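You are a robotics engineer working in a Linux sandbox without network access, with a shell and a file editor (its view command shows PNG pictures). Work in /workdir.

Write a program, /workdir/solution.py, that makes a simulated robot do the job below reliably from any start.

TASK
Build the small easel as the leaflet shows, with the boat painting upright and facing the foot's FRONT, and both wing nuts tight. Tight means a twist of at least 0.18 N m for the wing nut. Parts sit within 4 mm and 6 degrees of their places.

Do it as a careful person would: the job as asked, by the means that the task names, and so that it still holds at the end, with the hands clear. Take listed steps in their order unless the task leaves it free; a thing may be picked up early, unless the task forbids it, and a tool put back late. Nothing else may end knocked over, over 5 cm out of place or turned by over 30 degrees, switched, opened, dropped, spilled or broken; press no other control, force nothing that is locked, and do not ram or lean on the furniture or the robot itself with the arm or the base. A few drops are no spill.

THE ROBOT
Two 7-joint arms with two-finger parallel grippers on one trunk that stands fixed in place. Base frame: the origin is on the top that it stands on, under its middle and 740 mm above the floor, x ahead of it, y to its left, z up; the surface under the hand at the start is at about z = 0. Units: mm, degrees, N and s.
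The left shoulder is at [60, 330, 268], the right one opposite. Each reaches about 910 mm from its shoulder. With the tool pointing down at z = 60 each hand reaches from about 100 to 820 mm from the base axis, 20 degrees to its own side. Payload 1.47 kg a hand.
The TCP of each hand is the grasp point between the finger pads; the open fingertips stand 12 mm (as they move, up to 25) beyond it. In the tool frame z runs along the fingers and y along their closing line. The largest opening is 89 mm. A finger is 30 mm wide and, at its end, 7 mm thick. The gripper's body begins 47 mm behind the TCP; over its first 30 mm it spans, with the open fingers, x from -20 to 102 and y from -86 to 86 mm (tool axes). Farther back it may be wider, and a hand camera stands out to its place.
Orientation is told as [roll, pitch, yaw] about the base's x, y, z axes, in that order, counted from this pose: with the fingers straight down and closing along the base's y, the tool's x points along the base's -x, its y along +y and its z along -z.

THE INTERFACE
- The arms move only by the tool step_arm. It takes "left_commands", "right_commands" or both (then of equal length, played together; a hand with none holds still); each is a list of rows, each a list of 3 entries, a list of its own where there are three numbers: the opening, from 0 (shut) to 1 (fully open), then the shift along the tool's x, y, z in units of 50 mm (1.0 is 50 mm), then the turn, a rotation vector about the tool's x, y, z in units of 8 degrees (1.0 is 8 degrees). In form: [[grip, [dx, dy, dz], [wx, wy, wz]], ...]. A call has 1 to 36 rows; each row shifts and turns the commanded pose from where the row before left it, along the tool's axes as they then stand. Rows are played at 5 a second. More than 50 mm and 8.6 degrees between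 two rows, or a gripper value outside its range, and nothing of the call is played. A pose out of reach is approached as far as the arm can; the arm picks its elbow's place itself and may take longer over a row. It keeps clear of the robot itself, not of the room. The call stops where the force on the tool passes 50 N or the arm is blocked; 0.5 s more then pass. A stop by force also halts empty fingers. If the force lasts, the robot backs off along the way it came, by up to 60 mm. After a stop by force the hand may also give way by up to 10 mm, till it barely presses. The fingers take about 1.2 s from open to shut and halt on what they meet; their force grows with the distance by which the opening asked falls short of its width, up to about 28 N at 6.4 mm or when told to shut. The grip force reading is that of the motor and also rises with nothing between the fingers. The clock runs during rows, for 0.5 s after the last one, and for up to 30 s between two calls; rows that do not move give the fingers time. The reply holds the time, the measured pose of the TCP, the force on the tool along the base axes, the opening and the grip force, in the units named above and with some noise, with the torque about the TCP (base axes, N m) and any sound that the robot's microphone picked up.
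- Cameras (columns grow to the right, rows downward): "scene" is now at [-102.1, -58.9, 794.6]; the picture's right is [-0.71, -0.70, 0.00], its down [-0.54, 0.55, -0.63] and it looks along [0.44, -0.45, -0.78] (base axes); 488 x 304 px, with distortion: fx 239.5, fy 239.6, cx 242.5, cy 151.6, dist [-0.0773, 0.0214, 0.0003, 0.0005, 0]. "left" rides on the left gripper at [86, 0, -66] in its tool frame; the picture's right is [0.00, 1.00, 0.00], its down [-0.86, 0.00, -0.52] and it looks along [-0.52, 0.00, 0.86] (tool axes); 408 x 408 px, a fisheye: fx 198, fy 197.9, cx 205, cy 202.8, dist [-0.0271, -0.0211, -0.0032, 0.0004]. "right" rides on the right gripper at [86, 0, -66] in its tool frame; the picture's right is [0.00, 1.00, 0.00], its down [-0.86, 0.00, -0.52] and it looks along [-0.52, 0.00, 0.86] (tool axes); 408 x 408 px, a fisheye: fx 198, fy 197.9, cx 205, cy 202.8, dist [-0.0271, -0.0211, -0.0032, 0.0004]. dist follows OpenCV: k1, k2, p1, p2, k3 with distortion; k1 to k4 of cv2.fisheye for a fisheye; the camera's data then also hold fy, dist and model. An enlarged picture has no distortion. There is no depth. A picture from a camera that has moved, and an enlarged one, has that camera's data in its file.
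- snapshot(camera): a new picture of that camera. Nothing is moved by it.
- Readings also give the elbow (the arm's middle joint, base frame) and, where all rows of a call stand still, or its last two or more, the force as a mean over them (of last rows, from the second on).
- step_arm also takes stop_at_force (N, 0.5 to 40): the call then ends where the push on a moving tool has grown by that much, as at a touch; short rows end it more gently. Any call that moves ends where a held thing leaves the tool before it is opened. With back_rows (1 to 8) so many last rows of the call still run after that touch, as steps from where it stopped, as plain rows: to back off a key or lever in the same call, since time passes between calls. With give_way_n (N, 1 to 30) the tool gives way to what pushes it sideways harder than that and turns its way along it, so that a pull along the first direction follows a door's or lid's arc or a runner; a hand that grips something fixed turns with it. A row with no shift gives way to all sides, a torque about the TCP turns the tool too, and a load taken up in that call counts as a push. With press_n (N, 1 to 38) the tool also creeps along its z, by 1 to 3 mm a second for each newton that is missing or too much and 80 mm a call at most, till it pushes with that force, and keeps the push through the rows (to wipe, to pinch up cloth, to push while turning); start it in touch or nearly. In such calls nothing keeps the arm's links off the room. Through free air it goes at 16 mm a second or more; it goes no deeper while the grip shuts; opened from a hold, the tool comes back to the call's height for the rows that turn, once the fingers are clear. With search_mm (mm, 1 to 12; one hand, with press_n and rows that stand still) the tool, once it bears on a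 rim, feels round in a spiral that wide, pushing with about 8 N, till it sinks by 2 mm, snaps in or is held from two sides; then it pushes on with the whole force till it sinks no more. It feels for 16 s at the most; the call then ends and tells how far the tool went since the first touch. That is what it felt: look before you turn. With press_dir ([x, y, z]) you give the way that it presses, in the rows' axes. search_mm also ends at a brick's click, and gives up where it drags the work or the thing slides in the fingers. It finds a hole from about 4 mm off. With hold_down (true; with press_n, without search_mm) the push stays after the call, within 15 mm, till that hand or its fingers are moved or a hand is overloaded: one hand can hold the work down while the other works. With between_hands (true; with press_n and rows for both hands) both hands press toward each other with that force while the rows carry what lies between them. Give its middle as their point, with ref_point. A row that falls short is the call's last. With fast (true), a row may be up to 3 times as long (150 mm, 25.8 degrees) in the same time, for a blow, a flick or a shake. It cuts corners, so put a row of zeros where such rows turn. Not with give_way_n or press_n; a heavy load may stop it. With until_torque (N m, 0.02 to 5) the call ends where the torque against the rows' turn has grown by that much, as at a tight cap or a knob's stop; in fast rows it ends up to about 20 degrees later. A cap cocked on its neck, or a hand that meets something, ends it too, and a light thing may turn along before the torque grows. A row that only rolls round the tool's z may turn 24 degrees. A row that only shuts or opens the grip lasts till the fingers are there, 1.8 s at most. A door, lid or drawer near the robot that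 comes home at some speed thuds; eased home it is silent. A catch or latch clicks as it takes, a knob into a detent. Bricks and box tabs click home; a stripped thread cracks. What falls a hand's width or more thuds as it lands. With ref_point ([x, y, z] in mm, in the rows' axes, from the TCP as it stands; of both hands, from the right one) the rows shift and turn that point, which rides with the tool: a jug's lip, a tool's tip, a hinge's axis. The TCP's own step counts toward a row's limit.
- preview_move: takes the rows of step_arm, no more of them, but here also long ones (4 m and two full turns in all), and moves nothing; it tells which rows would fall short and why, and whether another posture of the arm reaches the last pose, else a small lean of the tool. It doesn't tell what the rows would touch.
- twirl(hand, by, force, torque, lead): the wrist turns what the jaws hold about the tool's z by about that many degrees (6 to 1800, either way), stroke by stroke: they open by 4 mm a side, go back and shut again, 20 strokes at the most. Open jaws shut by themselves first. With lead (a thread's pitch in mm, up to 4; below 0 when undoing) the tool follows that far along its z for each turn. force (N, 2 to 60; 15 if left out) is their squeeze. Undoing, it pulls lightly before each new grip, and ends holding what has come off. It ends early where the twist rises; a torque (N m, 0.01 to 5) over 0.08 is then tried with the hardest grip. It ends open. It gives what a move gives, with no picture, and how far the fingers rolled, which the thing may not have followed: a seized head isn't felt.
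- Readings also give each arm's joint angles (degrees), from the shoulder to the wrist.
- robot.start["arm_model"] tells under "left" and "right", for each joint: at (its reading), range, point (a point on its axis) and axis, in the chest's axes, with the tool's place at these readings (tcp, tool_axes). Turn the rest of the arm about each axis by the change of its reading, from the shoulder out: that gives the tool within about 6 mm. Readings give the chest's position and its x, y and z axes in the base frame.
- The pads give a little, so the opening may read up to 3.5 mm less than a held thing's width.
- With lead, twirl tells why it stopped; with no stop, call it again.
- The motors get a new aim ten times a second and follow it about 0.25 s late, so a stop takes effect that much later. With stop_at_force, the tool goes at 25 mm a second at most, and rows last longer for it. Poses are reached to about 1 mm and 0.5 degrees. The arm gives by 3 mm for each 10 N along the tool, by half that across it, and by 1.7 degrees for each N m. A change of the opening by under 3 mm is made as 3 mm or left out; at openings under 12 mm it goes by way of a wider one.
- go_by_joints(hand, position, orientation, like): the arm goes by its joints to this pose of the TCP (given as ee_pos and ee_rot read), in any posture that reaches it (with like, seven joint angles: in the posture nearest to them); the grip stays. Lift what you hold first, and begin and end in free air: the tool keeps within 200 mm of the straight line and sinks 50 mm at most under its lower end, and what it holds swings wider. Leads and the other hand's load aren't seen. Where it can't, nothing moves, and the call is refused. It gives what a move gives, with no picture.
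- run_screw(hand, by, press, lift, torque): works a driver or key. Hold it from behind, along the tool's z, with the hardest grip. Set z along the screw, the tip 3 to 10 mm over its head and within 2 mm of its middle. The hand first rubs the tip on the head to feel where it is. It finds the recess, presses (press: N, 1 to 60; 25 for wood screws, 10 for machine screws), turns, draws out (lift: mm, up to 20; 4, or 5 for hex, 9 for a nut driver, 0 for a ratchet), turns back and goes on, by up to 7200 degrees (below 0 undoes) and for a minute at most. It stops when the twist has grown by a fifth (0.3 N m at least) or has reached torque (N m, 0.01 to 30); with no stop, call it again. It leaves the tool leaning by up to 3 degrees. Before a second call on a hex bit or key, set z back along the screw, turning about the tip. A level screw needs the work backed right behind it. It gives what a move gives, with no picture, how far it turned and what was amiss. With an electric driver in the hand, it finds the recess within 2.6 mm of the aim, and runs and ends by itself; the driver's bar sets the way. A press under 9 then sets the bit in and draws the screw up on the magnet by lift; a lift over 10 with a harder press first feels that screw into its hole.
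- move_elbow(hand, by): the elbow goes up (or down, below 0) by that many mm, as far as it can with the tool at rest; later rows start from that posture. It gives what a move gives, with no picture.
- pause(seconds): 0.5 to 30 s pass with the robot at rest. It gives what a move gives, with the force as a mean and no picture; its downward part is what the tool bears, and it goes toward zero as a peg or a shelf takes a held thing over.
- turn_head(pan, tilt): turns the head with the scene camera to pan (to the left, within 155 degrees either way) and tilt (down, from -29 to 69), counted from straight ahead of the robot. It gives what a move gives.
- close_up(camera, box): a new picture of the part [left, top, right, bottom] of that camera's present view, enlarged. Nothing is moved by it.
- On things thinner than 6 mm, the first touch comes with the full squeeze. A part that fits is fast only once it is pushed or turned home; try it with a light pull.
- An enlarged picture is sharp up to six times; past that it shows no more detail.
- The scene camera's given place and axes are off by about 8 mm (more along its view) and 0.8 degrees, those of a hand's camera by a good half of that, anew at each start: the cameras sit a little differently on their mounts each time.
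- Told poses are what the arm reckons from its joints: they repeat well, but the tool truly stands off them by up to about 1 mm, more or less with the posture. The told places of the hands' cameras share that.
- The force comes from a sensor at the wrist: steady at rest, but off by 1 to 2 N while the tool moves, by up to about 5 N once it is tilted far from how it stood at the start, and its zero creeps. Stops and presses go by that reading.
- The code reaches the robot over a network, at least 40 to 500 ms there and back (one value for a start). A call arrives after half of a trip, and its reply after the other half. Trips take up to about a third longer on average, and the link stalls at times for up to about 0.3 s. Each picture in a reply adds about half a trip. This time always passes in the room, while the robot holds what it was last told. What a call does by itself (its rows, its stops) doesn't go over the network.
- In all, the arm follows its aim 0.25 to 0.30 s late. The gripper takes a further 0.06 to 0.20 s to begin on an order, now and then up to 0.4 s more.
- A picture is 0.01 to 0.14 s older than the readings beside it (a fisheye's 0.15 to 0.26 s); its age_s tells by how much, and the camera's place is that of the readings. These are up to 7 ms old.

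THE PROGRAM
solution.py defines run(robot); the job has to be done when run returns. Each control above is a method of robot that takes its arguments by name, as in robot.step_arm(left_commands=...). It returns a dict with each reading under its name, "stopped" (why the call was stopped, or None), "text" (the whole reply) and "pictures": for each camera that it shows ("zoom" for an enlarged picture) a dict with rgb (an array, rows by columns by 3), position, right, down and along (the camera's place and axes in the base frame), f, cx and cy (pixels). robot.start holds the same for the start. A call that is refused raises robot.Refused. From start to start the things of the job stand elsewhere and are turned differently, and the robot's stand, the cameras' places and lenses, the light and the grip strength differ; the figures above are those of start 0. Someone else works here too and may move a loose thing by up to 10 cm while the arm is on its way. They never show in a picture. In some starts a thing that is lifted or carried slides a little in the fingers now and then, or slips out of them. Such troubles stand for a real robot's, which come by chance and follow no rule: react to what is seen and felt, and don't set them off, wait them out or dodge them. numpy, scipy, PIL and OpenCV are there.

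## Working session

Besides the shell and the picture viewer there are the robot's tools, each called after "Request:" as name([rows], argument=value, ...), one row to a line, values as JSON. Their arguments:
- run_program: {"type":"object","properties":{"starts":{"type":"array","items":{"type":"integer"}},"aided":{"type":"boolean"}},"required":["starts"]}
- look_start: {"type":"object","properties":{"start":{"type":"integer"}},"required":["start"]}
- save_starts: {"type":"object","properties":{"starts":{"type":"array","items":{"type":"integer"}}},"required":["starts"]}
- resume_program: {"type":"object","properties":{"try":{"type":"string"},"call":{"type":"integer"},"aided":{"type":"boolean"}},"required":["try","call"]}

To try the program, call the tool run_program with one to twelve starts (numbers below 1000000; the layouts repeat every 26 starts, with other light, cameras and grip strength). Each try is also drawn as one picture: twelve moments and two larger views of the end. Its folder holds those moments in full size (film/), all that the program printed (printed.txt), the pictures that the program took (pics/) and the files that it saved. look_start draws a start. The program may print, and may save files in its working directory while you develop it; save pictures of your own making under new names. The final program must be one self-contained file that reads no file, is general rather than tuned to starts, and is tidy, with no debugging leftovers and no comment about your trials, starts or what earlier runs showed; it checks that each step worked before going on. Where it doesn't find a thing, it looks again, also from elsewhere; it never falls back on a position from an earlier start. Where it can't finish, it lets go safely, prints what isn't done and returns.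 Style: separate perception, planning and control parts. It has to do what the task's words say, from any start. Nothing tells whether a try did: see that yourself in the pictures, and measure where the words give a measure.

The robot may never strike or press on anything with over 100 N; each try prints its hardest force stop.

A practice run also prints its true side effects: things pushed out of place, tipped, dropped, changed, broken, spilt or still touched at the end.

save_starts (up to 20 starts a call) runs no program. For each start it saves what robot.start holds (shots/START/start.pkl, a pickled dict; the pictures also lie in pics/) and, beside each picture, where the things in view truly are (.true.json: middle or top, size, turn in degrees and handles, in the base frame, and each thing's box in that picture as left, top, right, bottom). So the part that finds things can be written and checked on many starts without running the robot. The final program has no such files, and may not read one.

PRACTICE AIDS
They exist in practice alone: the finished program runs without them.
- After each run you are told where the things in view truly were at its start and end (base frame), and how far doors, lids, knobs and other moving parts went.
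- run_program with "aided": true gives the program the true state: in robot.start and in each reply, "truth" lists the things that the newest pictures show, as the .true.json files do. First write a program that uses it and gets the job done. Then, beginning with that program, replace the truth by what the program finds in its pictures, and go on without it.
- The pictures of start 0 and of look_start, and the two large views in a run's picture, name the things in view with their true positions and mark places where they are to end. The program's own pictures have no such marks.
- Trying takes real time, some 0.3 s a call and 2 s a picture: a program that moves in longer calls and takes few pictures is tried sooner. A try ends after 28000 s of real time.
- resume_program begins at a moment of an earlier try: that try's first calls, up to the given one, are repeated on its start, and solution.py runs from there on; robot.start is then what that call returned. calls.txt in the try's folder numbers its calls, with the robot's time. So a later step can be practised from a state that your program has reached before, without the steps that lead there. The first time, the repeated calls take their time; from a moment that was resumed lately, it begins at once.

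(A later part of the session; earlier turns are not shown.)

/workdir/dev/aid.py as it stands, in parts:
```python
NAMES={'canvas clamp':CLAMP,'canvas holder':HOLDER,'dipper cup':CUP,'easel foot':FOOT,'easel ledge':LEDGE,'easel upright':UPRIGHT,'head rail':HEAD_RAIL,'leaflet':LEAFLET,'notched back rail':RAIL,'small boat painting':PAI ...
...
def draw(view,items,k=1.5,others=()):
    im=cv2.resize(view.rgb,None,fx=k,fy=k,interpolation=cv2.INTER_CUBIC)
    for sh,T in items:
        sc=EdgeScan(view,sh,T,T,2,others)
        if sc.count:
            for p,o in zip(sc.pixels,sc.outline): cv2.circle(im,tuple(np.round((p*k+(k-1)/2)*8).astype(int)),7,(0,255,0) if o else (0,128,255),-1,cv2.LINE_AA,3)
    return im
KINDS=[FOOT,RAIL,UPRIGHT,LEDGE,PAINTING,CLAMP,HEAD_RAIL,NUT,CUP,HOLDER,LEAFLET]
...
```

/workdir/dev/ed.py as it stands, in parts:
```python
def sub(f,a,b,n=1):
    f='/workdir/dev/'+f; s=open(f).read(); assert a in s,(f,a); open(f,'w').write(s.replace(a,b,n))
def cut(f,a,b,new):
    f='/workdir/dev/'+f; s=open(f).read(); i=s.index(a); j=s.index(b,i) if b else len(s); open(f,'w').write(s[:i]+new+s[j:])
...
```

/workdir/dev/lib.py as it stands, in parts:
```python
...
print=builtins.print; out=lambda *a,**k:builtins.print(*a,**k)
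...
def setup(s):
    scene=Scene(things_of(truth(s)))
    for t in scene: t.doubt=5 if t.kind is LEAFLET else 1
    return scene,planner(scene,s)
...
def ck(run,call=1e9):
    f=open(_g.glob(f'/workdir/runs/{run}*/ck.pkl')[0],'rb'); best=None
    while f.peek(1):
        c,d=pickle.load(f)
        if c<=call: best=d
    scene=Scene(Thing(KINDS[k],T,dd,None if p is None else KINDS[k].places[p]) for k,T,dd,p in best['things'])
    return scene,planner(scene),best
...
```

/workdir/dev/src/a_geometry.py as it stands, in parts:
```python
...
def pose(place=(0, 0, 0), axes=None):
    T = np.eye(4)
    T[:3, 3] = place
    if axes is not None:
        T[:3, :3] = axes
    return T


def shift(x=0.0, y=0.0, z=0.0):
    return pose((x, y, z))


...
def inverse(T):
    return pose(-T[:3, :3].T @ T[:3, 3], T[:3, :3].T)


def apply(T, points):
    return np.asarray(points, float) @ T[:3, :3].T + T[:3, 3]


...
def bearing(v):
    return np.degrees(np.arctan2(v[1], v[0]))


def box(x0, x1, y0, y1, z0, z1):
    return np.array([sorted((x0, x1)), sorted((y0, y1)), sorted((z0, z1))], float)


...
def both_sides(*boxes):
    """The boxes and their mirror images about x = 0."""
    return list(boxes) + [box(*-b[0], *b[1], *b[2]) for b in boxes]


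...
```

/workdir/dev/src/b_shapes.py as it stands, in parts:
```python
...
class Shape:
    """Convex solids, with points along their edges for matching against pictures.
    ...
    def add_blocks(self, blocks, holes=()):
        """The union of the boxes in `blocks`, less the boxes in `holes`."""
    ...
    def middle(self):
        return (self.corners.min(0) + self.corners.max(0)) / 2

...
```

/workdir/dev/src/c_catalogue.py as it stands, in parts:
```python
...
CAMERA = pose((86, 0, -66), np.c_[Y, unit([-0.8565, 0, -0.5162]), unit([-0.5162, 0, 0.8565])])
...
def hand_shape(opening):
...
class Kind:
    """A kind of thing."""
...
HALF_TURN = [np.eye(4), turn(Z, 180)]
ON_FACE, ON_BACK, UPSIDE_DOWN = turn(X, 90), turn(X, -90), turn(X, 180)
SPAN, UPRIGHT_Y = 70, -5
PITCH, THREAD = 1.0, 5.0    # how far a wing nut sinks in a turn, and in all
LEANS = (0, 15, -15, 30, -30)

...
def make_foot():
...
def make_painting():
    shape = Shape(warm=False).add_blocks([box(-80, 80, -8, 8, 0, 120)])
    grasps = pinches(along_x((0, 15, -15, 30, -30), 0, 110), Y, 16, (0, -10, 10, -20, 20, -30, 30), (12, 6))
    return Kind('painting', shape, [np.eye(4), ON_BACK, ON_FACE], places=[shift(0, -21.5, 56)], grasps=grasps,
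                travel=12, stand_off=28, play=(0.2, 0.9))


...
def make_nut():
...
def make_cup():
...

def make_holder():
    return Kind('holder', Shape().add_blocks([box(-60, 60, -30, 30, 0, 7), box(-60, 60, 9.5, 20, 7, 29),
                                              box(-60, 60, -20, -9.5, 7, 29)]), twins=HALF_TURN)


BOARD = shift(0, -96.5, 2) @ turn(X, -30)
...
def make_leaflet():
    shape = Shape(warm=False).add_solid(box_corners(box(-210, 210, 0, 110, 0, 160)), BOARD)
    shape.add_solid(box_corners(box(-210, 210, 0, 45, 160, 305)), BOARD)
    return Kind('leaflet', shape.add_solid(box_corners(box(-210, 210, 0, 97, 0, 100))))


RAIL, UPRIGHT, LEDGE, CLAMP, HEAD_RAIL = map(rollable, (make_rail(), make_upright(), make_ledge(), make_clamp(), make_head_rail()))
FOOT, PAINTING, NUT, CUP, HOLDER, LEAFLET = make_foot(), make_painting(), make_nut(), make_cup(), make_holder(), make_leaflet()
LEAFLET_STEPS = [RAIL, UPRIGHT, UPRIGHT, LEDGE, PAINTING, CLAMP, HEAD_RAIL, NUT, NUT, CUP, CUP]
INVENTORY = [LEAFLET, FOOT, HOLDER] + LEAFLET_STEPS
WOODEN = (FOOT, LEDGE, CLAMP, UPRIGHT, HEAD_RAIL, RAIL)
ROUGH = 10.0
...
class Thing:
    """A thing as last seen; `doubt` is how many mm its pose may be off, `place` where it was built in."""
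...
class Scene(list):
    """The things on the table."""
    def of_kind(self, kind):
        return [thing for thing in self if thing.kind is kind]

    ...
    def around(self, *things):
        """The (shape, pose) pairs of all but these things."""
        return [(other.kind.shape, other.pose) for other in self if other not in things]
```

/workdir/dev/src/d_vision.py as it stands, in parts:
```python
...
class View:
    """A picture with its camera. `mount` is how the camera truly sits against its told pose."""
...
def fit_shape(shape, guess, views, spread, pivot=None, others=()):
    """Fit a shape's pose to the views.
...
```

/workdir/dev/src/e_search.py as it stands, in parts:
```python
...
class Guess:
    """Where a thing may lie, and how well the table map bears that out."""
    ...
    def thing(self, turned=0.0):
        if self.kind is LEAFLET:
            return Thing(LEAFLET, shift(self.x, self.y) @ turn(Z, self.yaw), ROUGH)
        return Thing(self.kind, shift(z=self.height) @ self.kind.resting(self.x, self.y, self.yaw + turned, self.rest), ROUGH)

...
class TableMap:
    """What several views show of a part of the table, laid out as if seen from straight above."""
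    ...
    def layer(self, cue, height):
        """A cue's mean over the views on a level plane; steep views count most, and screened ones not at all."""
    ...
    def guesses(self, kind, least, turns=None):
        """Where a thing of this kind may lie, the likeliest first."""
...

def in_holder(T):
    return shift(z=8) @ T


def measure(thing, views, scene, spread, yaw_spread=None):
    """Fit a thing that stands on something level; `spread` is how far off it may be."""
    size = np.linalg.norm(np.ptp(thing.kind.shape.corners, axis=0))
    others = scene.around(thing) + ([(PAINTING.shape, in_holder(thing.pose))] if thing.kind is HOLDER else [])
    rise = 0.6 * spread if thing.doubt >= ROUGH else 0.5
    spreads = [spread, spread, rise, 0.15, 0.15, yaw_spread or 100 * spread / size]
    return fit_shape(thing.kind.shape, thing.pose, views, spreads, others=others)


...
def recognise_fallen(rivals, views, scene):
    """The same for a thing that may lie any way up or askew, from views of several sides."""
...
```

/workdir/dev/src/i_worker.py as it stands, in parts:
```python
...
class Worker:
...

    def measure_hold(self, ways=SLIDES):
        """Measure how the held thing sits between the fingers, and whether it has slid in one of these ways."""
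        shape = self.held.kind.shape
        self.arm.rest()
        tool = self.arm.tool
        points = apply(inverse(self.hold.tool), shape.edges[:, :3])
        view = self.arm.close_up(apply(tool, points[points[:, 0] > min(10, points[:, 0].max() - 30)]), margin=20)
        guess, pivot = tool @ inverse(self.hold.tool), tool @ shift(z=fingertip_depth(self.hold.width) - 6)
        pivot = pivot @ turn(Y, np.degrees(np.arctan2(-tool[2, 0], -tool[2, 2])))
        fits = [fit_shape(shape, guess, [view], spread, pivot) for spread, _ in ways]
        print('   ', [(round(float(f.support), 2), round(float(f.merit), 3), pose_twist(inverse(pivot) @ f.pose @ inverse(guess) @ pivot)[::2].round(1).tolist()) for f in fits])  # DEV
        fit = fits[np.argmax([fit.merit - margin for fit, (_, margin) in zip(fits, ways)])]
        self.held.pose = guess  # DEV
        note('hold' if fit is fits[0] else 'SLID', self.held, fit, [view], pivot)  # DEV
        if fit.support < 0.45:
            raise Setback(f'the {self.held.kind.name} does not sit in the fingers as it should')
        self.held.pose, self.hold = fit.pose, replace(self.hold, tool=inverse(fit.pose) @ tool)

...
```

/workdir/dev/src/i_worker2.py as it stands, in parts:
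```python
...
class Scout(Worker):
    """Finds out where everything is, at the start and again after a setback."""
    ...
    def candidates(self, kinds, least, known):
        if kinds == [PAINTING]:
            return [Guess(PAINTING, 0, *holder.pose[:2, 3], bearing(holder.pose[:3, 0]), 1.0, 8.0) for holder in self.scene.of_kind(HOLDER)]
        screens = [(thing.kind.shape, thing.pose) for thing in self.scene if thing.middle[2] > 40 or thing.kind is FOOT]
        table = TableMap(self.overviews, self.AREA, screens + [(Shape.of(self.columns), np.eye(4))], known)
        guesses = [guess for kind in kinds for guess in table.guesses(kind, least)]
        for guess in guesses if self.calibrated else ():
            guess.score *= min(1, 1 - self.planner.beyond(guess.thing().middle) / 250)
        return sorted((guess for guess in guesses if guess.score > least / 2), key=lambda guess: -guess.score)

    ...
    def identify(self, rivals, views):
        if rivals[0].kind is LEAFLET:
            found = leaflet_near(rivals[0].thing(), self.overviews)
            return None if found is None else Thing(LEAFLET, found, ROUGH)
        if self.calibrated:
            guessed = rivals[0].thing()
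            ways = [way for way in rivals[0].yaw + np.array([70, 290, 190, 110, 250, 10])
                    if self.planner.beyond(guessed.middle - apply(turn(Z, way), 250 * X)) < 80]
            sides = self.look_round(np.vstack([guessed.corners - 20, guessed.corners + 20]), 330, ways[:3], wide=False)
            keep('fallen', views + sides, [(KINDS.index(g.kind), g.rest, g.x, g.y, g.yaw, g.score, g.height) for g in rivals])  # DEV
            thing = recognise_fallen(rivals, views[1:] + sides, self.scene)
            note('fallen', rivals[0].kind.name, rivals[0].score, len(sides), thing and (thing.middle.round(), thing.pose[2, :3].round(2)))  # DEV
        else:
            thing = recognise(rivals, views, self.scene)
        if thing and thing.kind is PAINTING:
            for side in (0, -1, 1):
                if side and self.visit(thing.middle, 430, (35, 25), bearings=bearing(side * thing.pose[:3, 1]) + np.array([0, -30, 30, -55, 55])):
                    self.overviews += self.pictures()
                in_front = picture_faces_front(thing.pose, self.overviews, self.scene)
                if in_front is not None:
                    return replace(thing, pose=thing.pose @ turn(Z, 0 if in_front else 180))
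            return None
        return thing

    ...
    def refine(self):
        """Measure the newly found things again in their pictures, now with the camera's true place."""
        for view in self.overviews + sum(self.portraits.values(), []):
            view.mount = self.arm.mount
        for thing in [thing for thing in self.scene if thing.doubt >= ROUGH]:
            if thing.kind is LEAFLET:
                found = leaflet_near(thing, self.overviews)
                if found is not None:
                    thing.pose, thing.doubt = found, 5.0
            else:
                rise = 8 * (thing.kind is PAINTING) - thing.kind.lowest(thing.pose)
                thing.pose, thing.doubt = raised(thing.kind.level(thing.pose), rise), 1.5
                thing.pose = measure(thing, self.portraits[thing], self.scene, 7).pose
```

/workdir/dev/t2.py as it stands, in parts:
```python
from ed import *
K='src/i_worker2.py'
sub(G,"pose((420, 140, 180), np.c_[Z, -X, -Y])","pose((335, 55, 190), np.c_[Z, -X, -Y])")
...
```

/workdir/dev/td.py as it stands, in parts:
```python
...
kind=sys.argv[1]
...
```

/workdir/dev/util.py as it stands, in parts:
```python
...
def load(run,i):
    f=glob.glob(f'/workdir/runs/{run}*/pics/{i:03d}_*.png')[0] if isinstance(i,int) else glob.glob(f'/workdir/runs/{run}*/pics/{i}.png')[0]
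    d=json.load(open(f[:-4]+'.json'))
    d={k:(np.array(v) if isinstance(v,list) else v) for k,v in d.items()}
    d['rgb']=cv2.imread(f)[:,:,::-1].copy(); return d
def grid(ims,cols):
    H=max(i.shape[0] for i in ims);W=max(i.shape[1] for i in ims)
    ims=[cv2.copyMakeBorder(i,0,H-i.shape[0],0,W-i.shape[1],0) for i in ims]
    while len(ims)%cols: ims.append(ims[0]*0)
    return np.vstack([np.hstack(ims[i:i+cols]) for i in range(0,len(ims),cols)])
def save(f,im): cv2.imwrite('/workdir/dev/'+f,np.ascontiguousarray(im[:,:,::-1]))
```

```bash
cd /workdir/dev; grep -vE "^\s+\[\(|socket|hold#|truth-fit|tighten|stroke|final|^       " ../runs/056_start0/log.txt | cut -c1-190 | head -120
```

```text
   recognise [('holder', 0, 0.35)] -> none
   recognise [('holder', 0, 0.13)] -> none
   recognise [('holder', 0, 0.14), ('holder', 0, 0.14)] -> none
Setback: not in sight: holder, painting.
[118] SETBACK not in sight: holder, painting None [ 132.6 -836.3  324.4] 88.8
doubtful upright 0.84
doubtful foot 0.85
doubtful upright 0.83
doubtful wing nut 0.47
   recognise [('holder', 0, 0.18)] -> none
   recognise [('holder', 0, 0.12)] -> none
Setback: not in sight: holder, painting.
[192] SETBACK not in sight: holder, painting None [288.2 204.  348.8] 88.8
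doubtful ledge 0.94
doubtful upright 0.75
doubtful wing nut 0.41
calib 7 [-0.63  1.27 -4.45 -0.16  0.28  0.18 -1.62  0.57  5.28 -0.03  0.05 -0.13] [0.4 0.2 0.2 0.5 0.2 0.4 0.2] [np.float64(0.98), np.float64(0.97), np.float64(0.98), np.float64(0.91), np.fl
[261] move wing nut False 2.84 [ 20.  29.   0. 104.   0.  48.  13.]
[267] sight#1 wing nut sup 0.93 n 343 [ 0.33  0.16 -0.11  0.   -0.01  0.06]
[273] sight#2 wing nut sup 1.00 n 184 [-0.68  0.19 -0.29 -0.   -0.02 -0.  ]
[275] closed 38.1 [-0.1  0.3  0.5] [ 0.86  0.26 -0.47 -0.1  -0.13  0.06]
[284] put [-0.27 -1.32  3.3  32.09 -0.03  0.17] [-1.2 -2.2 -1.8]
[289] sight#4 wing nut sup 0.86 n 286 [ 0.3   0.07 -0.05 -0.    0.    0.23]
[289] plan back rail 0.0 1.81 38 [ 50. -32.   0. 172.   0.  40.  49.] [-17.  -3.   0. 148.  -0.  35. -42.]
[297] sight#5 back rail sup 0.97 n 199 [ 0.22  0.54 -0.23  0.   -0.02 -0.13]
[303] sight#6 back rail sup 1.00 n 94 [-0.15 -0.13 -0.11 -0.    0.04  0.05]
[305] closed 15.9 [0.  0.4 0.1] [ 0.22 -0.1  -0.18 -0.1   0.11 -0.1 ]
[308] DROP back rail [ 237. -147.  132.]
   truth [([242.0, -143.0, 8.0], 174.0, 90)]
Setback: the back rail is not between the fingers.
[312] SETBACK the back rail is not between the fingers None [ 253.4 -144.1  187.5] 0.0
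[344] fallen back rail 0.69 3 (array([ 242., -144.,    8.]), array([ 0.,  1., -0.]))
[344] move back rail False 3.28 [  46.  -28.    0.  169.    0.   39. -128.]
[350] sight#7 back rail sup 0.95 n 276 [-0.14  0.46 -0.22  0.    0.01 -0.14]
[356] sight#8 back rail sup 0.94 n 141 [ 0.51  0.31 -0.11 -0.   -0.03  0.08]
[358] closed 25.9 [0.1 0.4 0.4] [ 1.23 -0.16 -0.28 -0.1  -0.07  0.11]
[364] SLID#9 back rail sup 0.90 n 81 [-0.52  0.    0.95 -0.03  0.54 -0.25]
[379] closed 15.9 [-0.2  0.5  0.3] [ 0.19 -0.5  -0.41 -0.    0.2   0.1 ]
[388] put [-0.47  0.16 -0.1   0.2  -0.   -0.1 ] [0.5 0.5 0.2]
[393] sight#10 back rail sup 0.99 n 202 [-0.7  -0.14 -0.24  0.01  0.02 -0.04]
[393] plan back rail 0.0 0.67 38 [ 48.  13.   0. 127.   0.  40. -92.] [-17.  -3.   0. 148.  -0.  35. -42.]
[398] sight#11 back rail sup 1.00 n 204 [-0.12 -0.13 -0.21  0.01  0.02 -0.05]
[404] sight#12 back rail sup 0.98 n 86 [ 1.79 -0.74 -0.1  -0.01 -0.01  0.08]
[406] closed 15.9 [0.3 0.3 0.5] [ 1.56 -0.91 -0.76  0.2   0.07  0.2 ]
[424] down [ 0.36 -0.2  11.58  0.08  0.14  0.03] [0.2 0.5 0.4] [-0.09  0.07 -0.01] True
[427] SLID#15 back rail sup 0.93 n 56 [ 0.59  0.14  0.56  0.02 -1.17  0.  ]
[431] down [ 0.12 -0.82 11.33 -0.    0.21  0.43] [0.4 0.7 1. ] [-0.1   0.19 -0.06] True
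resync 1.05 0.1
[440] down [-0.27  0.66 -1.09 -0.01  0.12 -0.2 ] [0.2 0.3 0.2] [-0.04  0.1  -0.03] True
[446] sight#18 back rail sup 0.98 n 200 [-0.8   0.54 -0.02 -0.    0.01 -0.26]
[446] confirm True 0.97 0.26
[446] plan upright 0 1.12 42 [ -58.   10.    0.  135.   66.   33. -116.] [-45.  32.   0.  90.  18. 110.  18.]
[452] sight#19 upright sup 0.98 n 333 [ 0.98  0.7  -0.02 -0.    0.    0.02]
[458] sight#20 upright sup 0.99 n 153 [ 0.79  0.41 -0.02 -0.    0.01  0.  ]
[460] closed 20.0 [ 0.3 -1.4  0.8] [-0.56  0.64 -0.14  0.12  0.02 -0.17]
[462] DROP upright [ 407. -648.   89.]
   truth [([452.0, -644.0, 7.0], 94.0, 90), ([361.0, -631.0, 21.0], 23.0, 90)]
Setback: the upright is not between the fingers.
[466] SETBACK the upright is not between the fingers None [ 416.1 -611.2  141.1] 0.0
[500] fallen upright 0.44 3 None
[524] fallen upright 0.72 3 None
[558] fallen upright 0.71 3 None
[581] plan upright 0 1.76 42 [ -43.   12.    0.  134.   72.   26. -111.] [  4.  -4.   0. 144. -80.  51. -50.]
[587] sight#21 upright sup 0.97 n 334 [ 0.87  0.92 -0.04 -0.    0.01  0.06]
[593] sight#22 upright sup 0.95 n 143 [-0.14 -0.06  0.02 -0.   -0.01  0.01]
[595] closed 20.0 [ 0.6 -1.4  0.7] [ 0.76 -0.53  0.18  0.01 -0.09  0.28]
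[614] down [-0.19  0.77  0.27  0.33  0.04  0.15] [ 0.1 -2.7 -2.1] [-0.09 -0.24  0.19] True
[620] sight#26 upright sup 0.87 n 298 [ 0.15 -0.98 -0.25 -0.06  0.08  0.1 ]
[620] confirm True 1.13 0.14
Setback: no loose upright is in sight.
[620] SETBACK no loose upright is in sight None [ 494.6 -444.4  287.3] 28.1
[654] fallen upright 0.45 3 (array([ 337., -537.,   30.]), array([-0.97,  0.14, -0.21]))
[677] move upright False 3.36 [-47.  -7.   0. 150.  23.  40.  36.]
[684] sight#27 upright sup 0.84 n 372 [ 0.16 -0.   -0.01  0.01  0.    0.12]
resync 1.0 0.15
[692] sight#28 upright sup 0.98 n 138 [ 0.13 -0.1   0.01  0.   -0.   -0.19]
[694] closed 14.1 [0.5 0.6 1. ] [ 0.1  -0.38 -0.06 -0.16  0.01 -0.03]
[715] closed 20.0 [1.2 0.7 0.5] [-0.57 -0.1  -0.21 -0.1  -0.1   0.1 ]
[726] put [ 0.4  -0.47  0.39 -0.1  -0.2   0.1 ] [0.5 0.9 0.2]
[731] sight#30 upright sup 0.95 n 366 [ 0.14 -1.17  0.11 -0.01 -0.01  0.27]
[731] plan upright 0 3.32 42 [ 64.  23.   0. 113. -31.  68. 141.] [-45.  32.   0.  91.  18. 110.  18.]
[738] sight#31 upright sup 0.97 n 333 [ 0.15 -0.2  -0.04  0.01  0.   -0.04]
[744] sight#32 upright sup 0.99 n 153 [-0.07  0.39 -0.03  0.01  0.    0.07]
[746] closed 20.0 [-0.8 -1.3 -0.7] [ 0.36 -0.26 -0.37 -0.15  0.1  -0.08]
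[766] down [0.05 0.05 0.77 0.05 0.03 0.07] [0.5 4.4 2. ] [-0.48  0.04  0.28] True
[772] sight#36 upright sup 0.93 n 296 [ 0.39  0.21  0.84 -0.02 -0.12  0.1 ]
[772] confirm True 1.07 0.16
[772] plan ledge 0.0 0.89 76 [-52.  28.   0. 104.   0.  47. 130.] [-26. -12.   0. 120.   0.  72. 129.]
[779] sight#37 ledge sup 0.90 n 820 [ 0.57  0.8  -0.28 -0.01  0.04 -0.  ]
[785] sight#38 ledge sup 0.98 n 355 [ 0.39  0.34 -0.19 -0.01  0.01  0.  ]
[787] closed 54.0 [-0.2  1.2  0. ] [-0.14 -0.19 -0.9  -0.02 -0.14  0.1 ]
[806] down [ 0.36 -0.8  -1.16  0.08  0.2  -0.14] [-0.4  1.5  0.9] [-0.29  0.13 -0.03] True
[812] sight#43 ledge sup 0.73 n 575 [-0.47  0.28 -0.15 -0.02  0.01  0.13]
[812] confirm True 0.56 0.13
[812] plan painting 1.0 1.86 38 [ 20. -35.   0. 155.   0.  60. -76.] [-26.  -1.   0. 120.   0.  60. -50.]
[820] sight#44 painting sup 0.89 n 194 [ 0.6 -0.2 -0.2 -0.   0.  -0. ]
[826] sight#45 painting sup 0.96 n 109 [-0.03  0.33 -0.11 -0.04  0.   -0.  ]
[828] closed 15.9 [0.1 0.9 0.5] [-1.03  0.2  -0.26  0.09 -0.06  0.12]
[848] down [ 0.03 -0.31 -0.42  0.02 -0.   -0.03] [-0.1  0.9  0.3] [-0.14  0.   -0.02] True
[849] SLID#48 painting sup 0.97 n 71 [-0.31 -0.12  0.92 -0.01  0.04  0.02]
[854] sight#49 painting sup 0.98 n 210 [ 0.01  0.19 -0.13 -0.    0.   -0.03]
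[854] confirm True 0.23 0.03
[854] plan canvas clamp 0.0 0.57 68 [  0.  10.   0. 132.   0.  39.  -3.] [-24. -11.   0. 117.   0.  73. 131.]
[861] sight#50 canvas clamp sup 1.00 n 364 [ 0.31  0.9  -0.16 -0.   -0.03 -0.06]
[867] sight#51 canvas clamp sup 1.00 n 162 [-0.24 -0.01 -0.02 -0.    0.02  0.03]
[869] closed 45.9 [0.1 1.  0.5] [ 0.39  0.12 -0.19  0.1  -0.12  0.12]
[872] DROP canvas clamp [ 525. -315.  118.]
   truth [([522.0, -306.0, 11.0], 180.0, 0)]
Setback: the canvas clamp is not between the fingers.
[876] SETBACK the canvas clamp is not between the fingers None [ 530.  -321.2  184.8] 0.0
[910] fallen canvas clamp 0.89 3 (array([ 520., -306.,   11.]), array([0., 0., 1.]))
[931] plan canvas clamp 0.0 1.97 60 [  3.  11.   0. 130.   0.  39.   3.] [-24. -11.   0. 117.   0.  73. 131.]
[939] sight#52 canvas clamp sup 0.18 n 71 [-10.69   2.02   0.06  -0.    -0.    -1.02]
Setback: the canvas clamp is not where it was.
[939] SETBACK the canvas clamp is not where it was None [ 520.5 -306.4   82.8] 69.9
doubtful canvas clamp 0.36
[977] fallen canvas clamp 0.89 3 (array([ 474., -327.,   11.]), array([0., 0., 1.]))
[1000] plan canvas clamp 0.0 1.42 68 [  0.   3.   0. 140.   0.  37.   1.] [-24. -11.   0. 117.   0.  73. 131.]
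[1007] sight#53 canvas clamp sup 1.00 n 364 [ 0.39  0.65  0.    0.   -0.   -0.07]
[1013] sight#54 canvas clamp sup 1.00 n 162 [-0.27 -0.14 -0.09 -0.    0.01  0.01]
```

```bash
cd /workdir/dev; grep -vE "^\s+\[\(|socket|hold#|truth-fit|tighten|stroke|final" ../runs/056_start1/log.txt | cut -c1-170 | head -90; cat ts.py
```

```text
calib 7 [ 2.94 -1.31 -0.98  0.22  0.42 -0.01  6.35  2.93 -0.06  0.01  0.04  0.03] [0.4 0.6 0.4 0.2 0.2 0.7 0.5] [np.float64(0.98), np.float64(0.98), np.float64(0.92), np.
[108] move wing nut False 2.87 [ 65.  11.   0. 129.   0.  39. -69.]
[114] sight#1 wing nut sup 0.00 n 0 [ 0. -0. -0.  0.  0.  0.]
Setback: the wing nut is not where it was.
[114] SETBACK the wing nut is not where it was None [254.9  88.3  80.9] 68.8
doubtful painting 0.87
doubtful wing nut 0.0
       wing nut [-0.01  0.86 -0.51] sup 0.96 merit 0.658 low 1.0 [284.  29.   8.] [-0.    0.86 -0.51]
       wing nut [ 0.01  0.86 -0.51] sup 0.90 merit 0.557 low 0.8 [284.  29.   8.] [ 0.    0.86 -0.51]
       wing nut [ 0.24  0.94 -0.24] sup 0.80 merit 0.487 low 1.3 [284.  29.   8.] [ 0.    0.86 -0.51]
       wing nut [ 0.24  0.94 -0.24] sup 0.94 merit 0.603 low 0.9 [284.  29.   8.] [ 0.    0.86 -0.51]
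       wing nut [ 0.24  0.94 -0.24] sup 0.94 merit 0.610 low 0.9 [284.  29.   8.] [ 0.    0.86 -0.51]
       wing nut [ 0.    0.86 -0.51] sup 0.96 merit 0.658 low 0.9 [284.  29.   8.] [-0.    0.86 -0.51]
       wing nut [ 0.    0.86 -0.51] sup 0.68 merit 0.368 low -0.1 [284.  29.   7.] [ 0.    0.86 -0.51]
[149] fallen wing nut 0.69 3 (array([284.,  29.,   7.]), array([-0.  ,  0.86, -0.51]))
[149] move head rail False 1.18 [ 53.  11.   0. 128.   0.  40.  -5.]
[154] sight#2 head rail sup 1.00 n 295 [ 0.35 -0.35 -0.02 -0.02  0.01 -0.08]
[160] sight#3 head rail sup 1.00 n 148 [ 0.07  0.01  0.26 -0.07  0.04 -0.02]
[162] closed 23.9 [-0.1  0.  -0.2] [-0.11  0.3  -0.26 -0.2   0.2  -0.07]
[164] DROP head rail [244.  96.  50.]
   truth [([247.0, 103.0, 6.0], -138.0, 0)]
Setback: the head rail is not between the fingers.
[168] SETBACK the head rail is not between the fingers None [217.6  88.5  80.1] 0.0
       head rail [0. 0. 1.] sup 0.97 merit 0.766 low 0.7 [247. 102.   7.] [-0.  0.  1.]
       head rail [0. 1. 0.] sup 0.76 merit 0.387 low -2.7 [250. 100.   9.] [-0.  1. -0.]
       head rail [0. 1. 0.] sup 0.76 merit 0.387 low -2.7 [250. 100.   9.] [0. 1. 0.]
[193] fallen head rail 0.84 2 (array([247., 102.,   6.]), array([-0.,  0.,  1.]))
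[193] plan back rail 0.0 0.12 38 [52. 35.  0. 92.  0. 53. 90.] [ 15.  22.   0. 114.   0.  44. 119.]
[199] sight#4 back rail sup 1.00 n 203 [ 0.13  0.18 -0.09 -0.   -0.   -0.13]
[205] sight#5 back rail sup 1.00 n 102 [ 0.03  0.34 -0.    0.02  0.02 -0.03]
[207] closed 16.1 [0.  0.3 0.3] [ 0.82  0.39  0.06  0.1   0.02 -0.19]
[210] DROP back rail [508.  28.  84.]
   truth [([497.0, -11.0, 26.0], -58.0, 88)]
Setback: the back rail is not between the fingers.
[214] SETBACK the back rail is not between the fingers None [535.2 -16.9  99.6] 0.0
[247] fallen back rail 0.36 3 None
Setback: no loose back rail is in sight.
[294] SETBACK no loose back rail is in sight None [479.8   0.7 231.5] 88.7
[323] fallen back rail 0.38 3 None
[345] fallen back rail 0.38 3 None
Setback: no loose back rail is in sight.
[384] SETBACK no loose back rail is in sight None [479.4   1.3 232.2] 88.7
[414] fallen back rail 0.38 3 None
[440] fallen back rail 0.37 3 None
[466] fallen back rail 0.27 0 None
Setback: no loose back rail is in sight.
[486] SETBACK no loose back rail is in sight None [479.6   1.6 231.3] 88.7
[515] fallen back rail 0.38 3 None
[542] fallen back rail 0.37 3 None
[573] fallen back rail 0.3 1 None
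Setback: no loose back rail is in sight.
[593] SETBACK no loose back rail is in sight None [479.3   1.5 231.3] 88.7
[622] fallen back rail 0.38 3 None
[644] fallen back rail 0.38 3 None
Setback: no loose back rail is in sight.
[684] SETBACK no loose back rail is in sight None [480.    1.3 231.2] 88.7
[713] fallen back rail 0.38 3 None
[739] fallen back rail 0.37 3 None
[765] fallen back rail 0.26 0 None
Setback: no loose back rail is in sight.
[786] SETBACK no loose back rail is in sight None [479.5   1.6 231.3] 88.7
[815] fallen back rail 0.38 3 None
[842] fallen back rail 0.37 3 None
[872] fallen back rail 0.29 1 None
Setback: no loose back rail is in sight.
[892] SETBACK no loose back rail is in sight None [480.1   1.3 231.7] 88.7
Not done: the back rail is not fitted; the upright is not fitted; the upright is not fitted; the ledge is not fitted; the painting is not fitted; the canvas clamp is not 
# offline survey with stored views
from lib import *
from multiprocessing import Pool
import io,contextlib
class R: pass
class Fake(Scout):
    def __init__(s,d):
        r=R(); r.start=start(d['start']%26); Scout.__init__(s,r); s.d=d; s.arm.jaws=lambda o:None; s.arm.glide=lambda *a,**k:None; s.it=iter(d['inner']); s.false=0; s.n=0
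    def visit(s,target,distance,slants,**k):
        s.cur=None
        if distance==500: s.cur=[next(s.it)]
        elif distance==450: s.cur=[min(s.d['outer'],key=lambda v:np.linalg.norm(v.camera[:2,3]-target[:2]))]; print('outer')
        elif distance==460:
            s.n+=1
            k,T,vs=min(s.d['close'],key=lambda c:np.linalg.norm(apply(c[1],c[0].shape.middle)[:2]-target[:2]))
            if np.linalg.norm(apply(T,k.shape.middle)[:2]-target[:2])<45: s.cur=vs
            else: print('false look',target.round())
        else: print('visit',distance)
        return s.cur is not None
    def pictures(s,*a,**k): return s.cur
    def calibrate(s): s.arm.mount=s.d['mount']; s.calibrated=True
def job(f):
    d=survey(f); b=Fake(d); t0=time.time(); o=io.StringIO()
    with contextlib.redirect_stdout(o):
        try: b.survey()
        except Setback as e: print(e)
    out=f"{d['start']:4d} n{b.n} missing {[k.name for k in b.scene.missing()]} "
    for t in b.scene:
        k=t.kind; M=pose(k.shape.middle)
        e=min((apart(t.pose@M,u.pose@tw@M) for u in d['things'] if u.kind is k for tw in k.twins),key=sum)
        if e[0]>2.5 or e[1]>(11 if k is CUP else 2): out+=' %s %.1f/%.1f'%(k.name[:5],*e)
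    return out+' %ds '%(time.time()-t0)+o.getvalue().replace('\n',';')
cv2.setNumThreads(1)
with Pool(2) as p:
    for o in p.imap(job,surveys()): print(o,flush=True)
```

```bash
cd /workdir/dev; ls ../runs/056_start0/pics | head -70 | tr '\n' ' '; ls ../runs/056_start0/pics | wc -l; cat ../runs/056_start0/pics/$(ls ../runs/056_start0/pics | grep json | grep -v true | sed -n 8p); head -12 ../runs/056_start0/calls.txt | cut -c1-200; cat util.py; cat mont.py
```

```text
000_left.json 000_left.png 000_right.json 000_right.png 000_scene.json 000_scene.png 013_right.json 013_right.png 016_right.json 016_right.png 021_right.json 021_right.png 025_right.json 025_right.png 033_right.json 033_right.png 034_zoom.json 034_zoom.png 040_right.json 040_right.png 042_zoom.json 042_zoom.png 047_right.json 047_right.png 048_zoom.json 048_zoom.png 051_right.json 051_right.png 052_zoom.json 052_zoom.png 056_right.json 056_right.png 057_zoom.json 057_zoom.png 060_right.json 060_right.png 062_zoom.json 062_zoom.png 065_right.json 065_right.png 066_zoom.json 066_zoom.png 070_right.json 070_right.png 071_zoom.json 071_zoom.png 075_right.json 075_right.png 076_zoom.json 076_zoom.png 081_right.json 081_right.png 082_zoom.json 082_zoom.png 087_right.json 087_right.png 088_zoom.json 088_zoom.png 092_right.json 092_right.png 093_zoom.json 093_zoom.png 096_right.json 096_right.png 097_zoom.json 097_zoom.png 1002_right.json 1002_right.png 1003_zoom.json 1003_zoom.png 728
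{"position": [85.4, -637.4, 460.2], "right": [-0.4997, 0.8662, -0.0017], "down": [0.8661, 0.4997, 0.0019], "along": [0.0026, -0.0006, -1.0], "f": 198.0, "cx": 205.0, "cy": 202.8, "fy": 197.9, "dist": [-0.0271, -0.0211, -0.0032, 0.0004], "model": "fisheye", "age_s": 0.215}1 0.9 s step_arm
2 4.6 s step_arm
3 6.6 s go_by_joints
4 8.7 s go_by_joints
5 11.0 s step_arm
6 12.1 s step_arm
7 14.0 s go_by_joints
8 16.0 s go_by_joints
9 17.2 s pause
10 17.5 s snapshot
11 19.2 s go_by_joints
12 20.4 s pause
import json,cv2,numpy as np,glob,os,sys
np.set_printoptions(precision=2,suppress=True,linewidth=170)
def load(run,i):
    f=glob.glob(f'/workdir/runs/{run}*/pics/{i:03d}_*.png')[0] if isinstance(i,int) else glob.glob(f'/workdir/runs/{run}*/pics/{i}.png')[0]
    d=json.load(open(f[:-4]+'.json'))
    d={k:(np.array(v) if isinstance(v,list) else v) for k,v in d.items()}
    d['rgb']=cv2.imread(f)[:,:,::-1].copy(); return d
def grid(ims,cols):
    H=max(i.shape[0] for i in ims);W=max(i.shape[1] for i in ims)
    ims=[cv2.copyMakeBorder(i,0,H-i.shape[0],0,W-i.shape[1],0) for i in ims]
    while len(ims)%cols: ims.append(ims[0]*0)
    return np.vstack([np.hstack(ims[i:i+cols]) for i in range(0,len(ims),cols)])
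def save(f,im): cv2.imwrite('/workdir/dev/'+f,np.ascontiguousarray(im[:,:,::-1]))
import sys,cv2,numpy as np
# mont.py out cols scale files...
out,cols,sc=sys.argv[1],int(sys.argv[2]),float(sys.argv[3])
ims=[]
for f in sys.argv[4:]:
    im=cv2.resize(cv2.imread(f),None,fx=sc,fy=sc,interpolation=cv2.INTER_CUBIC if sc>=1 else cv2.INTER_AREA)
    cv2.putText(im,f.split('/')[-1][:-4],(3,12),0,0.4,(0,255,255),1); ims.append(im)
H=max(i.shape[0] for i in ims);W=max(i.shape[1] for i in ims)
ims=[cv2.copyMakeBorder(i,0,H-i.shape[0],0,W-i.shape[1],0) for i in ims]
while len(ims)%cols: ims.append(ims[0]*0)
cv2.imwrite(out,np.vstack([np.hstack(ims[i:i+cols]) for i in range(0,len(ims),cols)]))
```

```bash
cd /workdir/dev; P=../runs/056_start0/pics; python mont.py m.png 6 0.6 $(ls $P/*zoom.png | awk -F/ '{n=$NF; sub(/_.*/,"",n); if (n+0<260) print n, $0}' | sort -n | cut -d' ' -f2)
```

```text
(no output)
```

View /workdir/dev/m.png

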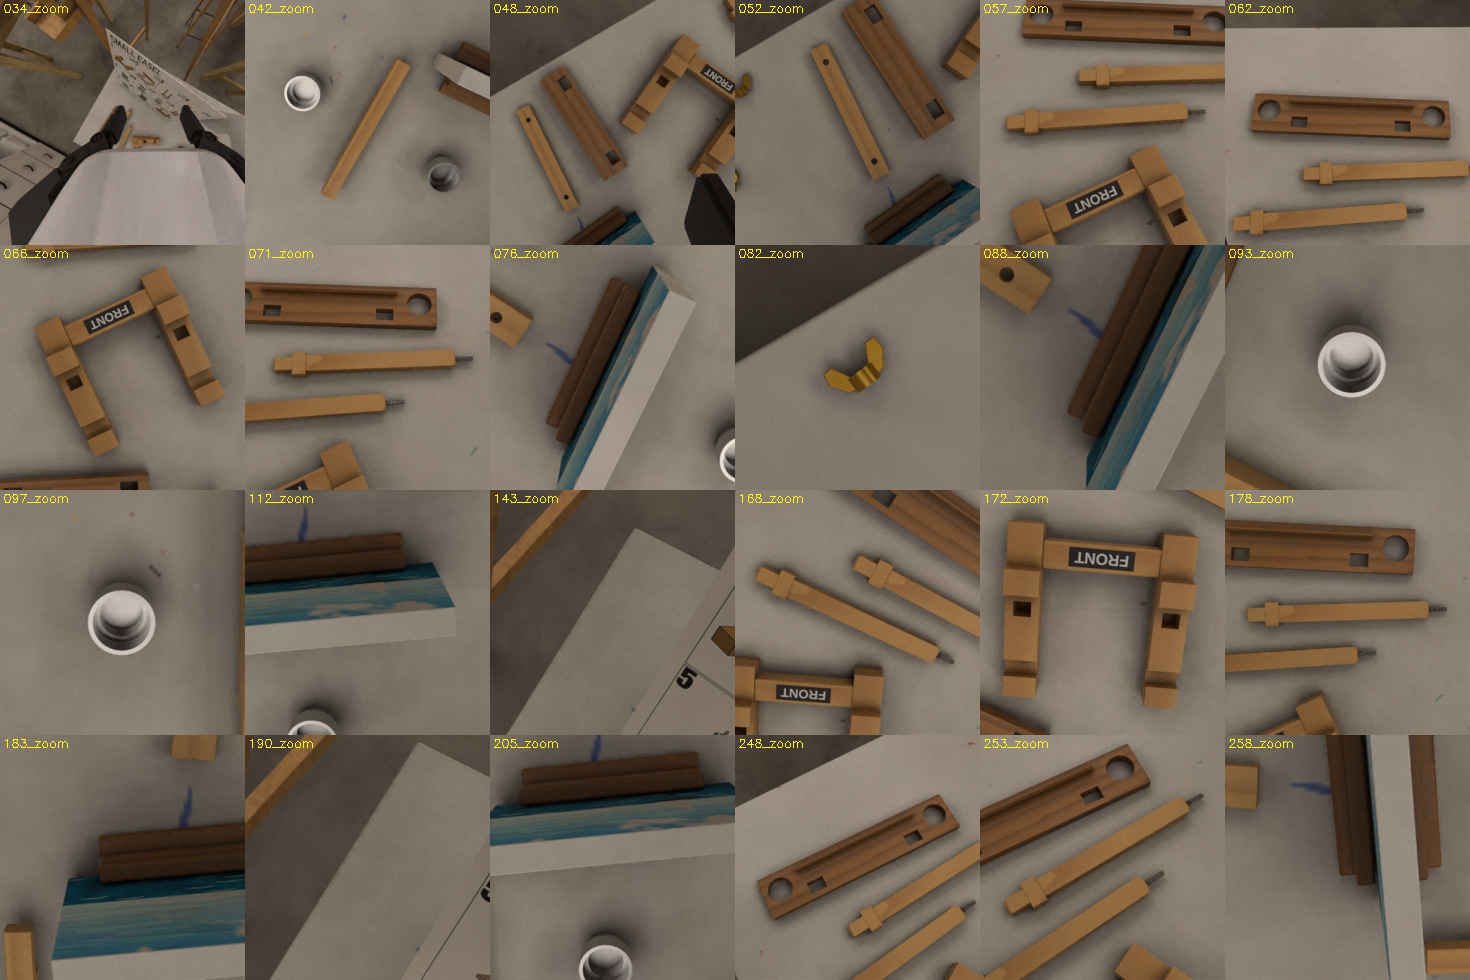

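```bash
cd /workdir/dev; grep -lE "painting is not where|painting has moved|doubtful (holder|painting) 0\.[0-4]" ../runs/*/log.txt; cat > t.py <<'E'
from lib import *
run='056_start0'
def V(i):
    p=load(run,i); told=pose(p['position'],np.c_[p['right'],p['down'],p['along']])
    return View(p,None,[(hand_shape(89),told@inverse(CAMERA))] if p.get('model')=='fisheye' else [])
scene,pl=setup(0); H=scene.of_kind(HOLDER)[0]; print(H.middle)
known=Scene(t for t in scene if t.kind in WOODEN+(LEAFLET,))
over=[V(i) for i in(13,16,21,25,33,40,47,51,56,60,65,70)]
screens=[(t.kind.shape,t.pose) for t in known if t.middle[2]>40 or t.kind is FOOT]
tm=TableMap(over,Scout.AREA,screens)
gs=[g for g in tm.guesses(HOLDER,.12) if np.hypot(g.x-331,g.y+249)<80]
for g in gs: print(g.x,g.y,g.yaw,g.score)
views=[V(75),V(76)]; ims=[]
for a in(0,-14,14,-28):
    th=gs[0].thing(); th.pose=th.pose@shift(y=a); f=measure(th,views,known,8); print(a,th.middle,round(f.support,2),round(f.merit,2),apply(f.pose,HOLDER.shape.middle))
    P=Thing(PAINTING,in_holder(f.pose),ROUGH); f2=measure(P,views,known,8); print('    painting',round(f2.support,2),round(f2.merit,2),apply(f2.pose,PAINTING.shape.middle))
    ims.append(draw(views[1],[(HOLDER.shape,f.pose),(PAINTING.shape,f2.pose)],1))
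w=tm.layer(warmth,12); ims.append(np.dstack([np.uint8(255*w[::-1,::-1][:400,:400])]*3))
save('m.png',grid(ims,5))
E
python t.py
```

```text
../runs/055_start0/log.txt
[ 331.  -249.    14.5]
336.0 -250.0 97.5 0.35250845551490784
399.0 -259.0 22.5 0.2420286238193512
399.0 -232.0 172.5 0.2242044359445572
0 [ 336.  -250.    14.5] 0.26 0.39 [ 331.29 -250.73    9.63]
    painting 0.83 0.49 [ 330.76 -250.02   62.  ]
-14 [ 349.88 -248.17   14.5 ] 0.05 0.13 [ 331.76 -253.11   15.57]
    painting 0.83 0.46 [ 331.16 -250.25   64.65]
14 [ 322.12 -251.83   14.5 ] 0.83 0.51 [ 331.28 -250.5     9.14]
    painting 0.82 0.49 [ 330.73 -250.01   61.86]
-28 [ 363.76 -246.35   14.5 ] 0.22 0.17 [ 368.9  -244.95   14.74]
    painting 0.64 0.46 [ 360.14 -242.22   71.45]
```

View /workdir/dev/m.png

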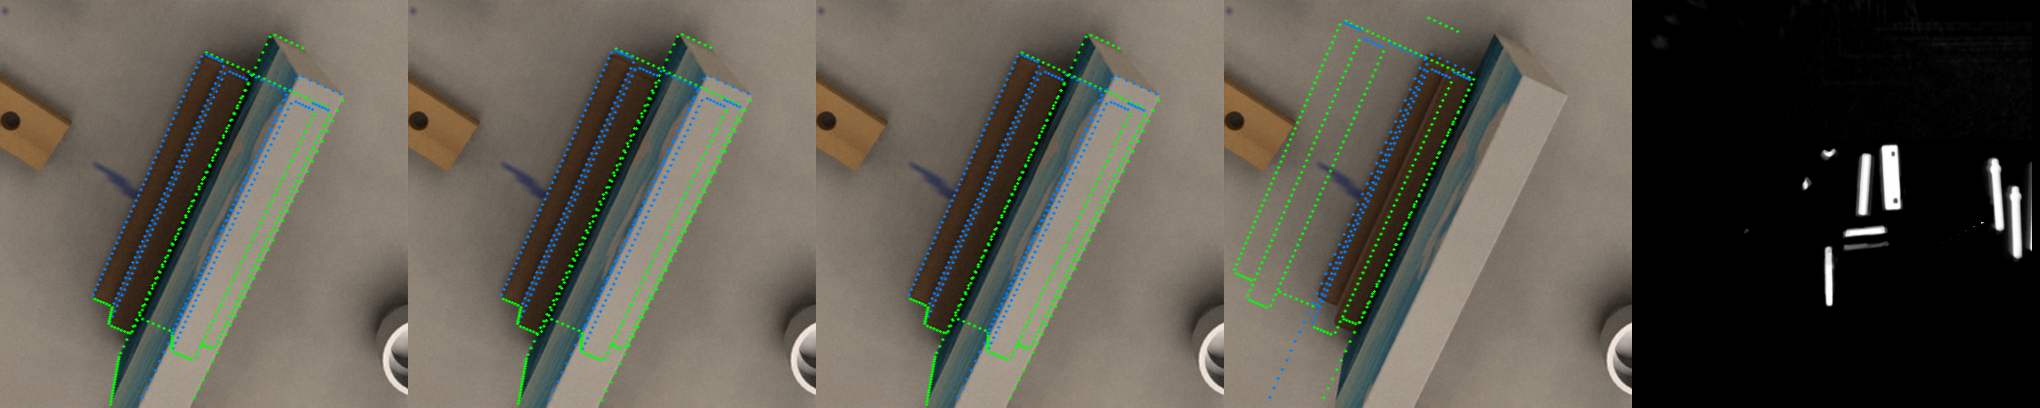

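```bash
cd /workdir/dev; python - <<'E'
from ed import *
K='src/i_worker2.py'
cut(C,"def make_holder():","BOARD =",'''def make_holder():
    return Kind('holder', Shape().add_blocks(both_sides(box(0, 60, 0, 0, 0, 0))), twins=HALF_TURN)


''') if 0 else None
sub(C,'''def make_holder():
    return Kind('holder', Shape().add_blocks([box(-60, 60, -30, 30, 0, 7), box(-60, 60, 9.5, 20, 7, 29),
                                              box(-60, 60, -20, -9.5, 7, 29)]), twins=HALF_TURN)
''','''def holder_shape(loaded):
    shape = Shape().add_blocks([box(-60, 60, -30, 30, 0, 7), box(-60, 60, 9.5, 20, 7, 29), box(-60, 60, -20, -9.5, 7, 29)])
    shape.warm = False
    return shape.add_blocks([box(-80, 80, -8, 8, IN_HOLDER, IN_HOLDER + 120)]) if loaded else shape
''')
sub(C,"SPAN, UPRIGHT_Y = 70, -5\n","SPAN, UPRIGHT_Y = 70, -5\nIN_HOLDER = 8               # how high the painting stands in its holder\n")
sub(C,"FOOT, PAINTING, NUT, CUP, HOLDER, LEAFLET = make_foot(), make_painting(), make_nut(), make_cup(), make_holder(), make_leaflet()\n",
"FOOT, PAINTING, NUT, CUP, LEAFLET = make_foot(), make_painting(), make_nut(), make_cup(), make_leaflet()\nHOLDER, LOADED_HOLDER = Kind('holder', holder_shape(False), twins=HALF_TURN), holder_shape(True)\n")
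cut(E,"def in_holder(T):","def measure","")
sub(E,'''    others = scene.around(thing) + ([(PAINTING.shape, in_holder(thing.pose))] if thing.kind is HOLDER else [])
''','''    shapes = [thing.kind.shape] + [LOADED_HOLDER] * (thing.kind is HOLDER and not scene.of_kind(PAINTING))
''')
sub(E,'''    return fit_shape(thing.kind.shape, thing.pose, views, spreads, others=others)
''','''    fits = [fit_shape(shape, thing.pose, views, spreads, pose(thing.middle), scene.around(thing)) for shape in shapes]
    return max(fits, key=lambda fit: fit.support)
''')
sub(K,'''            return [Guess(PAINTING, 0, *holder.pose[:2, 3], bearing(holder.pose[:3, 0]), 1.0, 8.0) for holder in self.scene.of_kind(HOLDER)]
''','''            return [Guess(PAINTING, 0, *apply(holder.pose, along * X)[:2], bearing(holder.pose[:3, 0]), 1.0, IN_HOLDER)
                    for holder in self.scene.of_kind(HOLDER) for along in (0, -20, 20)]
''')
sub(K,"        if self.calibrated:\n            guessed","        if self.calibrated and rivals[0].kind not in (HOLDER, PAINTING):\n            guessed")
sub(K,"rise = 8 * (thing.kind is PAINTING)","rise = IN_HOLDER * (thing.kind is PAINTING)")
E
grep -n "in_holder" -r src; cat td.py | head -30; ls ../runs/056_start*/k*fallen.pkl | tr '\n' ' '
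cat > tf.py <<'E'
from lib import *
def fallen(f):
    d=pickle.load(open(f,'rb')); run=f.split('/')[-2]; scene,pl,c=ck(run,d['call'])
    views=[View(p,m,[(hand_shape(round(d['opening'])),T)]) for p,m,T in d['views']]
    return scene,views,[Guess(KINDS[g[0]],*g[1:]) for g in d['more']],d['truth']
if __name__=='__main__':
    rows=[]
    for a in sys.argv[1:]:
        run,call=a.split(':'); scene,views,rivals,tr=fallen(f'/workdir/runs/{run}/k{int(call):04d}_fallen.pkl')
        print(a,[(g.kind.name,g.x,g.y,round(g.yaw),round(float(g.score),2)) for g in rivals],[(t['centre'],t['yaw'],t['tilt']) for t in tr or [] if NAMES.get(t['name']) is rivals[0].kind])
        t0=time.time(); th=recognise_fallen(rivals,views[1:],scene); print('->',th and th.middle,round(time.time()-t0,1))
        th=th or rivals[0].thing()
        ims=[draw(v,[(th.kind.shape,th.pose)],1,scene.around()) for v in views[1:5]]; rows+=ims+[ims[0]*0]*(4-len(ims))
    save('m.png',grid(rows,4))
E
python tf.py 056_start0:500 056_start0:524 056_start1:247 056_start1:323
```

```text
import glob,re,sys,numpy as np
kind=sys.argv[1]
for d in sorted(glob.glob('/workdir/runs/04[3-9]_*')+glob.glob('/workdir/runs/0[5-9]*_*')):
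    if len(sys.argv)>2 and d.split('/')[-1]<sys.argv[2]: continue
    try: L=open(d+'/log.txt').read().splitlines()
    except: continue
    cur=None; seq=[]
    def flush():
        if cur==kind and seq: print(d.split('/')[-1],len(seq),' '.join('(%.1f %.1f z%.1f r%.1f)'%(s[0],s[1],s[2],s[5]) for s in seq[:5]))
    for l in L:
        m=re.match(r'\[\d+\] plan ([a-z ]+) ',l)
        if m: flush(); cur=m.group(1); seq=[]
        m=re.match(r'\[\d+\] down \[(.*?)\]',l)
        if m: seq.append(list(map(float,m.group(1).split())))
    flush()
../runs/056_start0/k0344_fallen.pkl ../runs/056_start0/k0500_fallen.pkl ../runs/056_start0/k0524_fallen.pkl ../runs/056_start0/k0558_fallen.pkl ../runs/056_start0/k0654_fallen.pkl ../runs/056_start0/k0910_fallen.pkl ../runs/056_start0/k0977_fallen.pkl ../runs/056_start0/k1091_fallen.pkl ../runs/056_start0/k1466_fallen.pkl ../runs/056_start1/k0149_fallen.pkl ../runs/056_start1/k0193_fallen.pkl ../runs/056_start1/k0247_fallen.pkl ../runs/056_start1/k0323_fallen.pkl ../runs/056_start1/k0345_fallen.pkl ../runs/056_start1/k0414_fallen.pkl ../runs/056_start1/k0440_fallen.pkl ../runs/056_start1/k0466_fallen.pkl ../runs/056_start1/k0515_fallen.pkl ../runs/056_start1/k0542_fallen.pkl ../runs/056_start1/k0573_fallen.pkl ../runs/056_start1/k0622_fallen.pkl ../runs/056_start1/k0644_fallen.pkl ../runs/056_start1/k0713_fallen.pkl ../runs/056_start1/k0739_fallen.pkl ../runs/056_start1/k0765_fallen.pkl ../runs/056_start1/k0815_fallen.pkl ../runs/056_start1/k0842_fallen.pkl ../runs/056_start1/k0872_fallen.pkl 056_start0:500 [('upright', np.float64(363.0), np.float64(-628.0), 116, 0.44), ('upright', np.float64(324.0), np.float64(-544.0), 112, 0.44), ('upright', np.float64(339.0), np.float64(-580.0), 292, 0.42)] [([452.0, -644.0, 7.0], 94.0, 90), ([361.0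, -631.0, 21.0], 23.0, 90)]
       upright [-0.05 -0.99 -0.12] sup 0.89 merit 0.591 low 13.7 [ 360. -632.   21.] [ 0. -1. -0.]
       upright [-1.  0.  0.] sup 0.66 merit 0.345 low 4.5 [ 360. -632.   19.] [-0.97 -0.25 -0.  ]
-> None 2.0
056_start0:524 [('upright', np.float64(363.0), np.float64(-634.0), 112, 0.72), ('upright', np.float64(324.0), np.float64(-544.0), 112, 0.44)] [([452.0, -644.0, 7.0], 94.0, 90), ([361.0, -631.0, 21.0], 23.0, 90)]
       upright [ 0.02 -0.99 -0.12] sup 0.71 merit 0.459 low 11.3 [ 361. -632.   21.] [ 0.01 -1.   -0.03]
       upright [-1.  0.  0.] sup 0.65 merit 0.346 low 4.5 [ 360. -632.   19.] [-0.97 -0.26 -0.  ]
-> None 2.0
056_start1:247 [('back rail', np.float64(492.0), np.float64(5.0), 120, 0.36)] [([497.0, -11.0, 26.0], -58.0, 88)]
-> None 1.4
056_start1:323 [('back rail', np.float64(492.0), np.float64(5.0), 120, 0.38)] [([497.0, -11.0, 26.0], -58.0, 88)]
-> None 1.5
```

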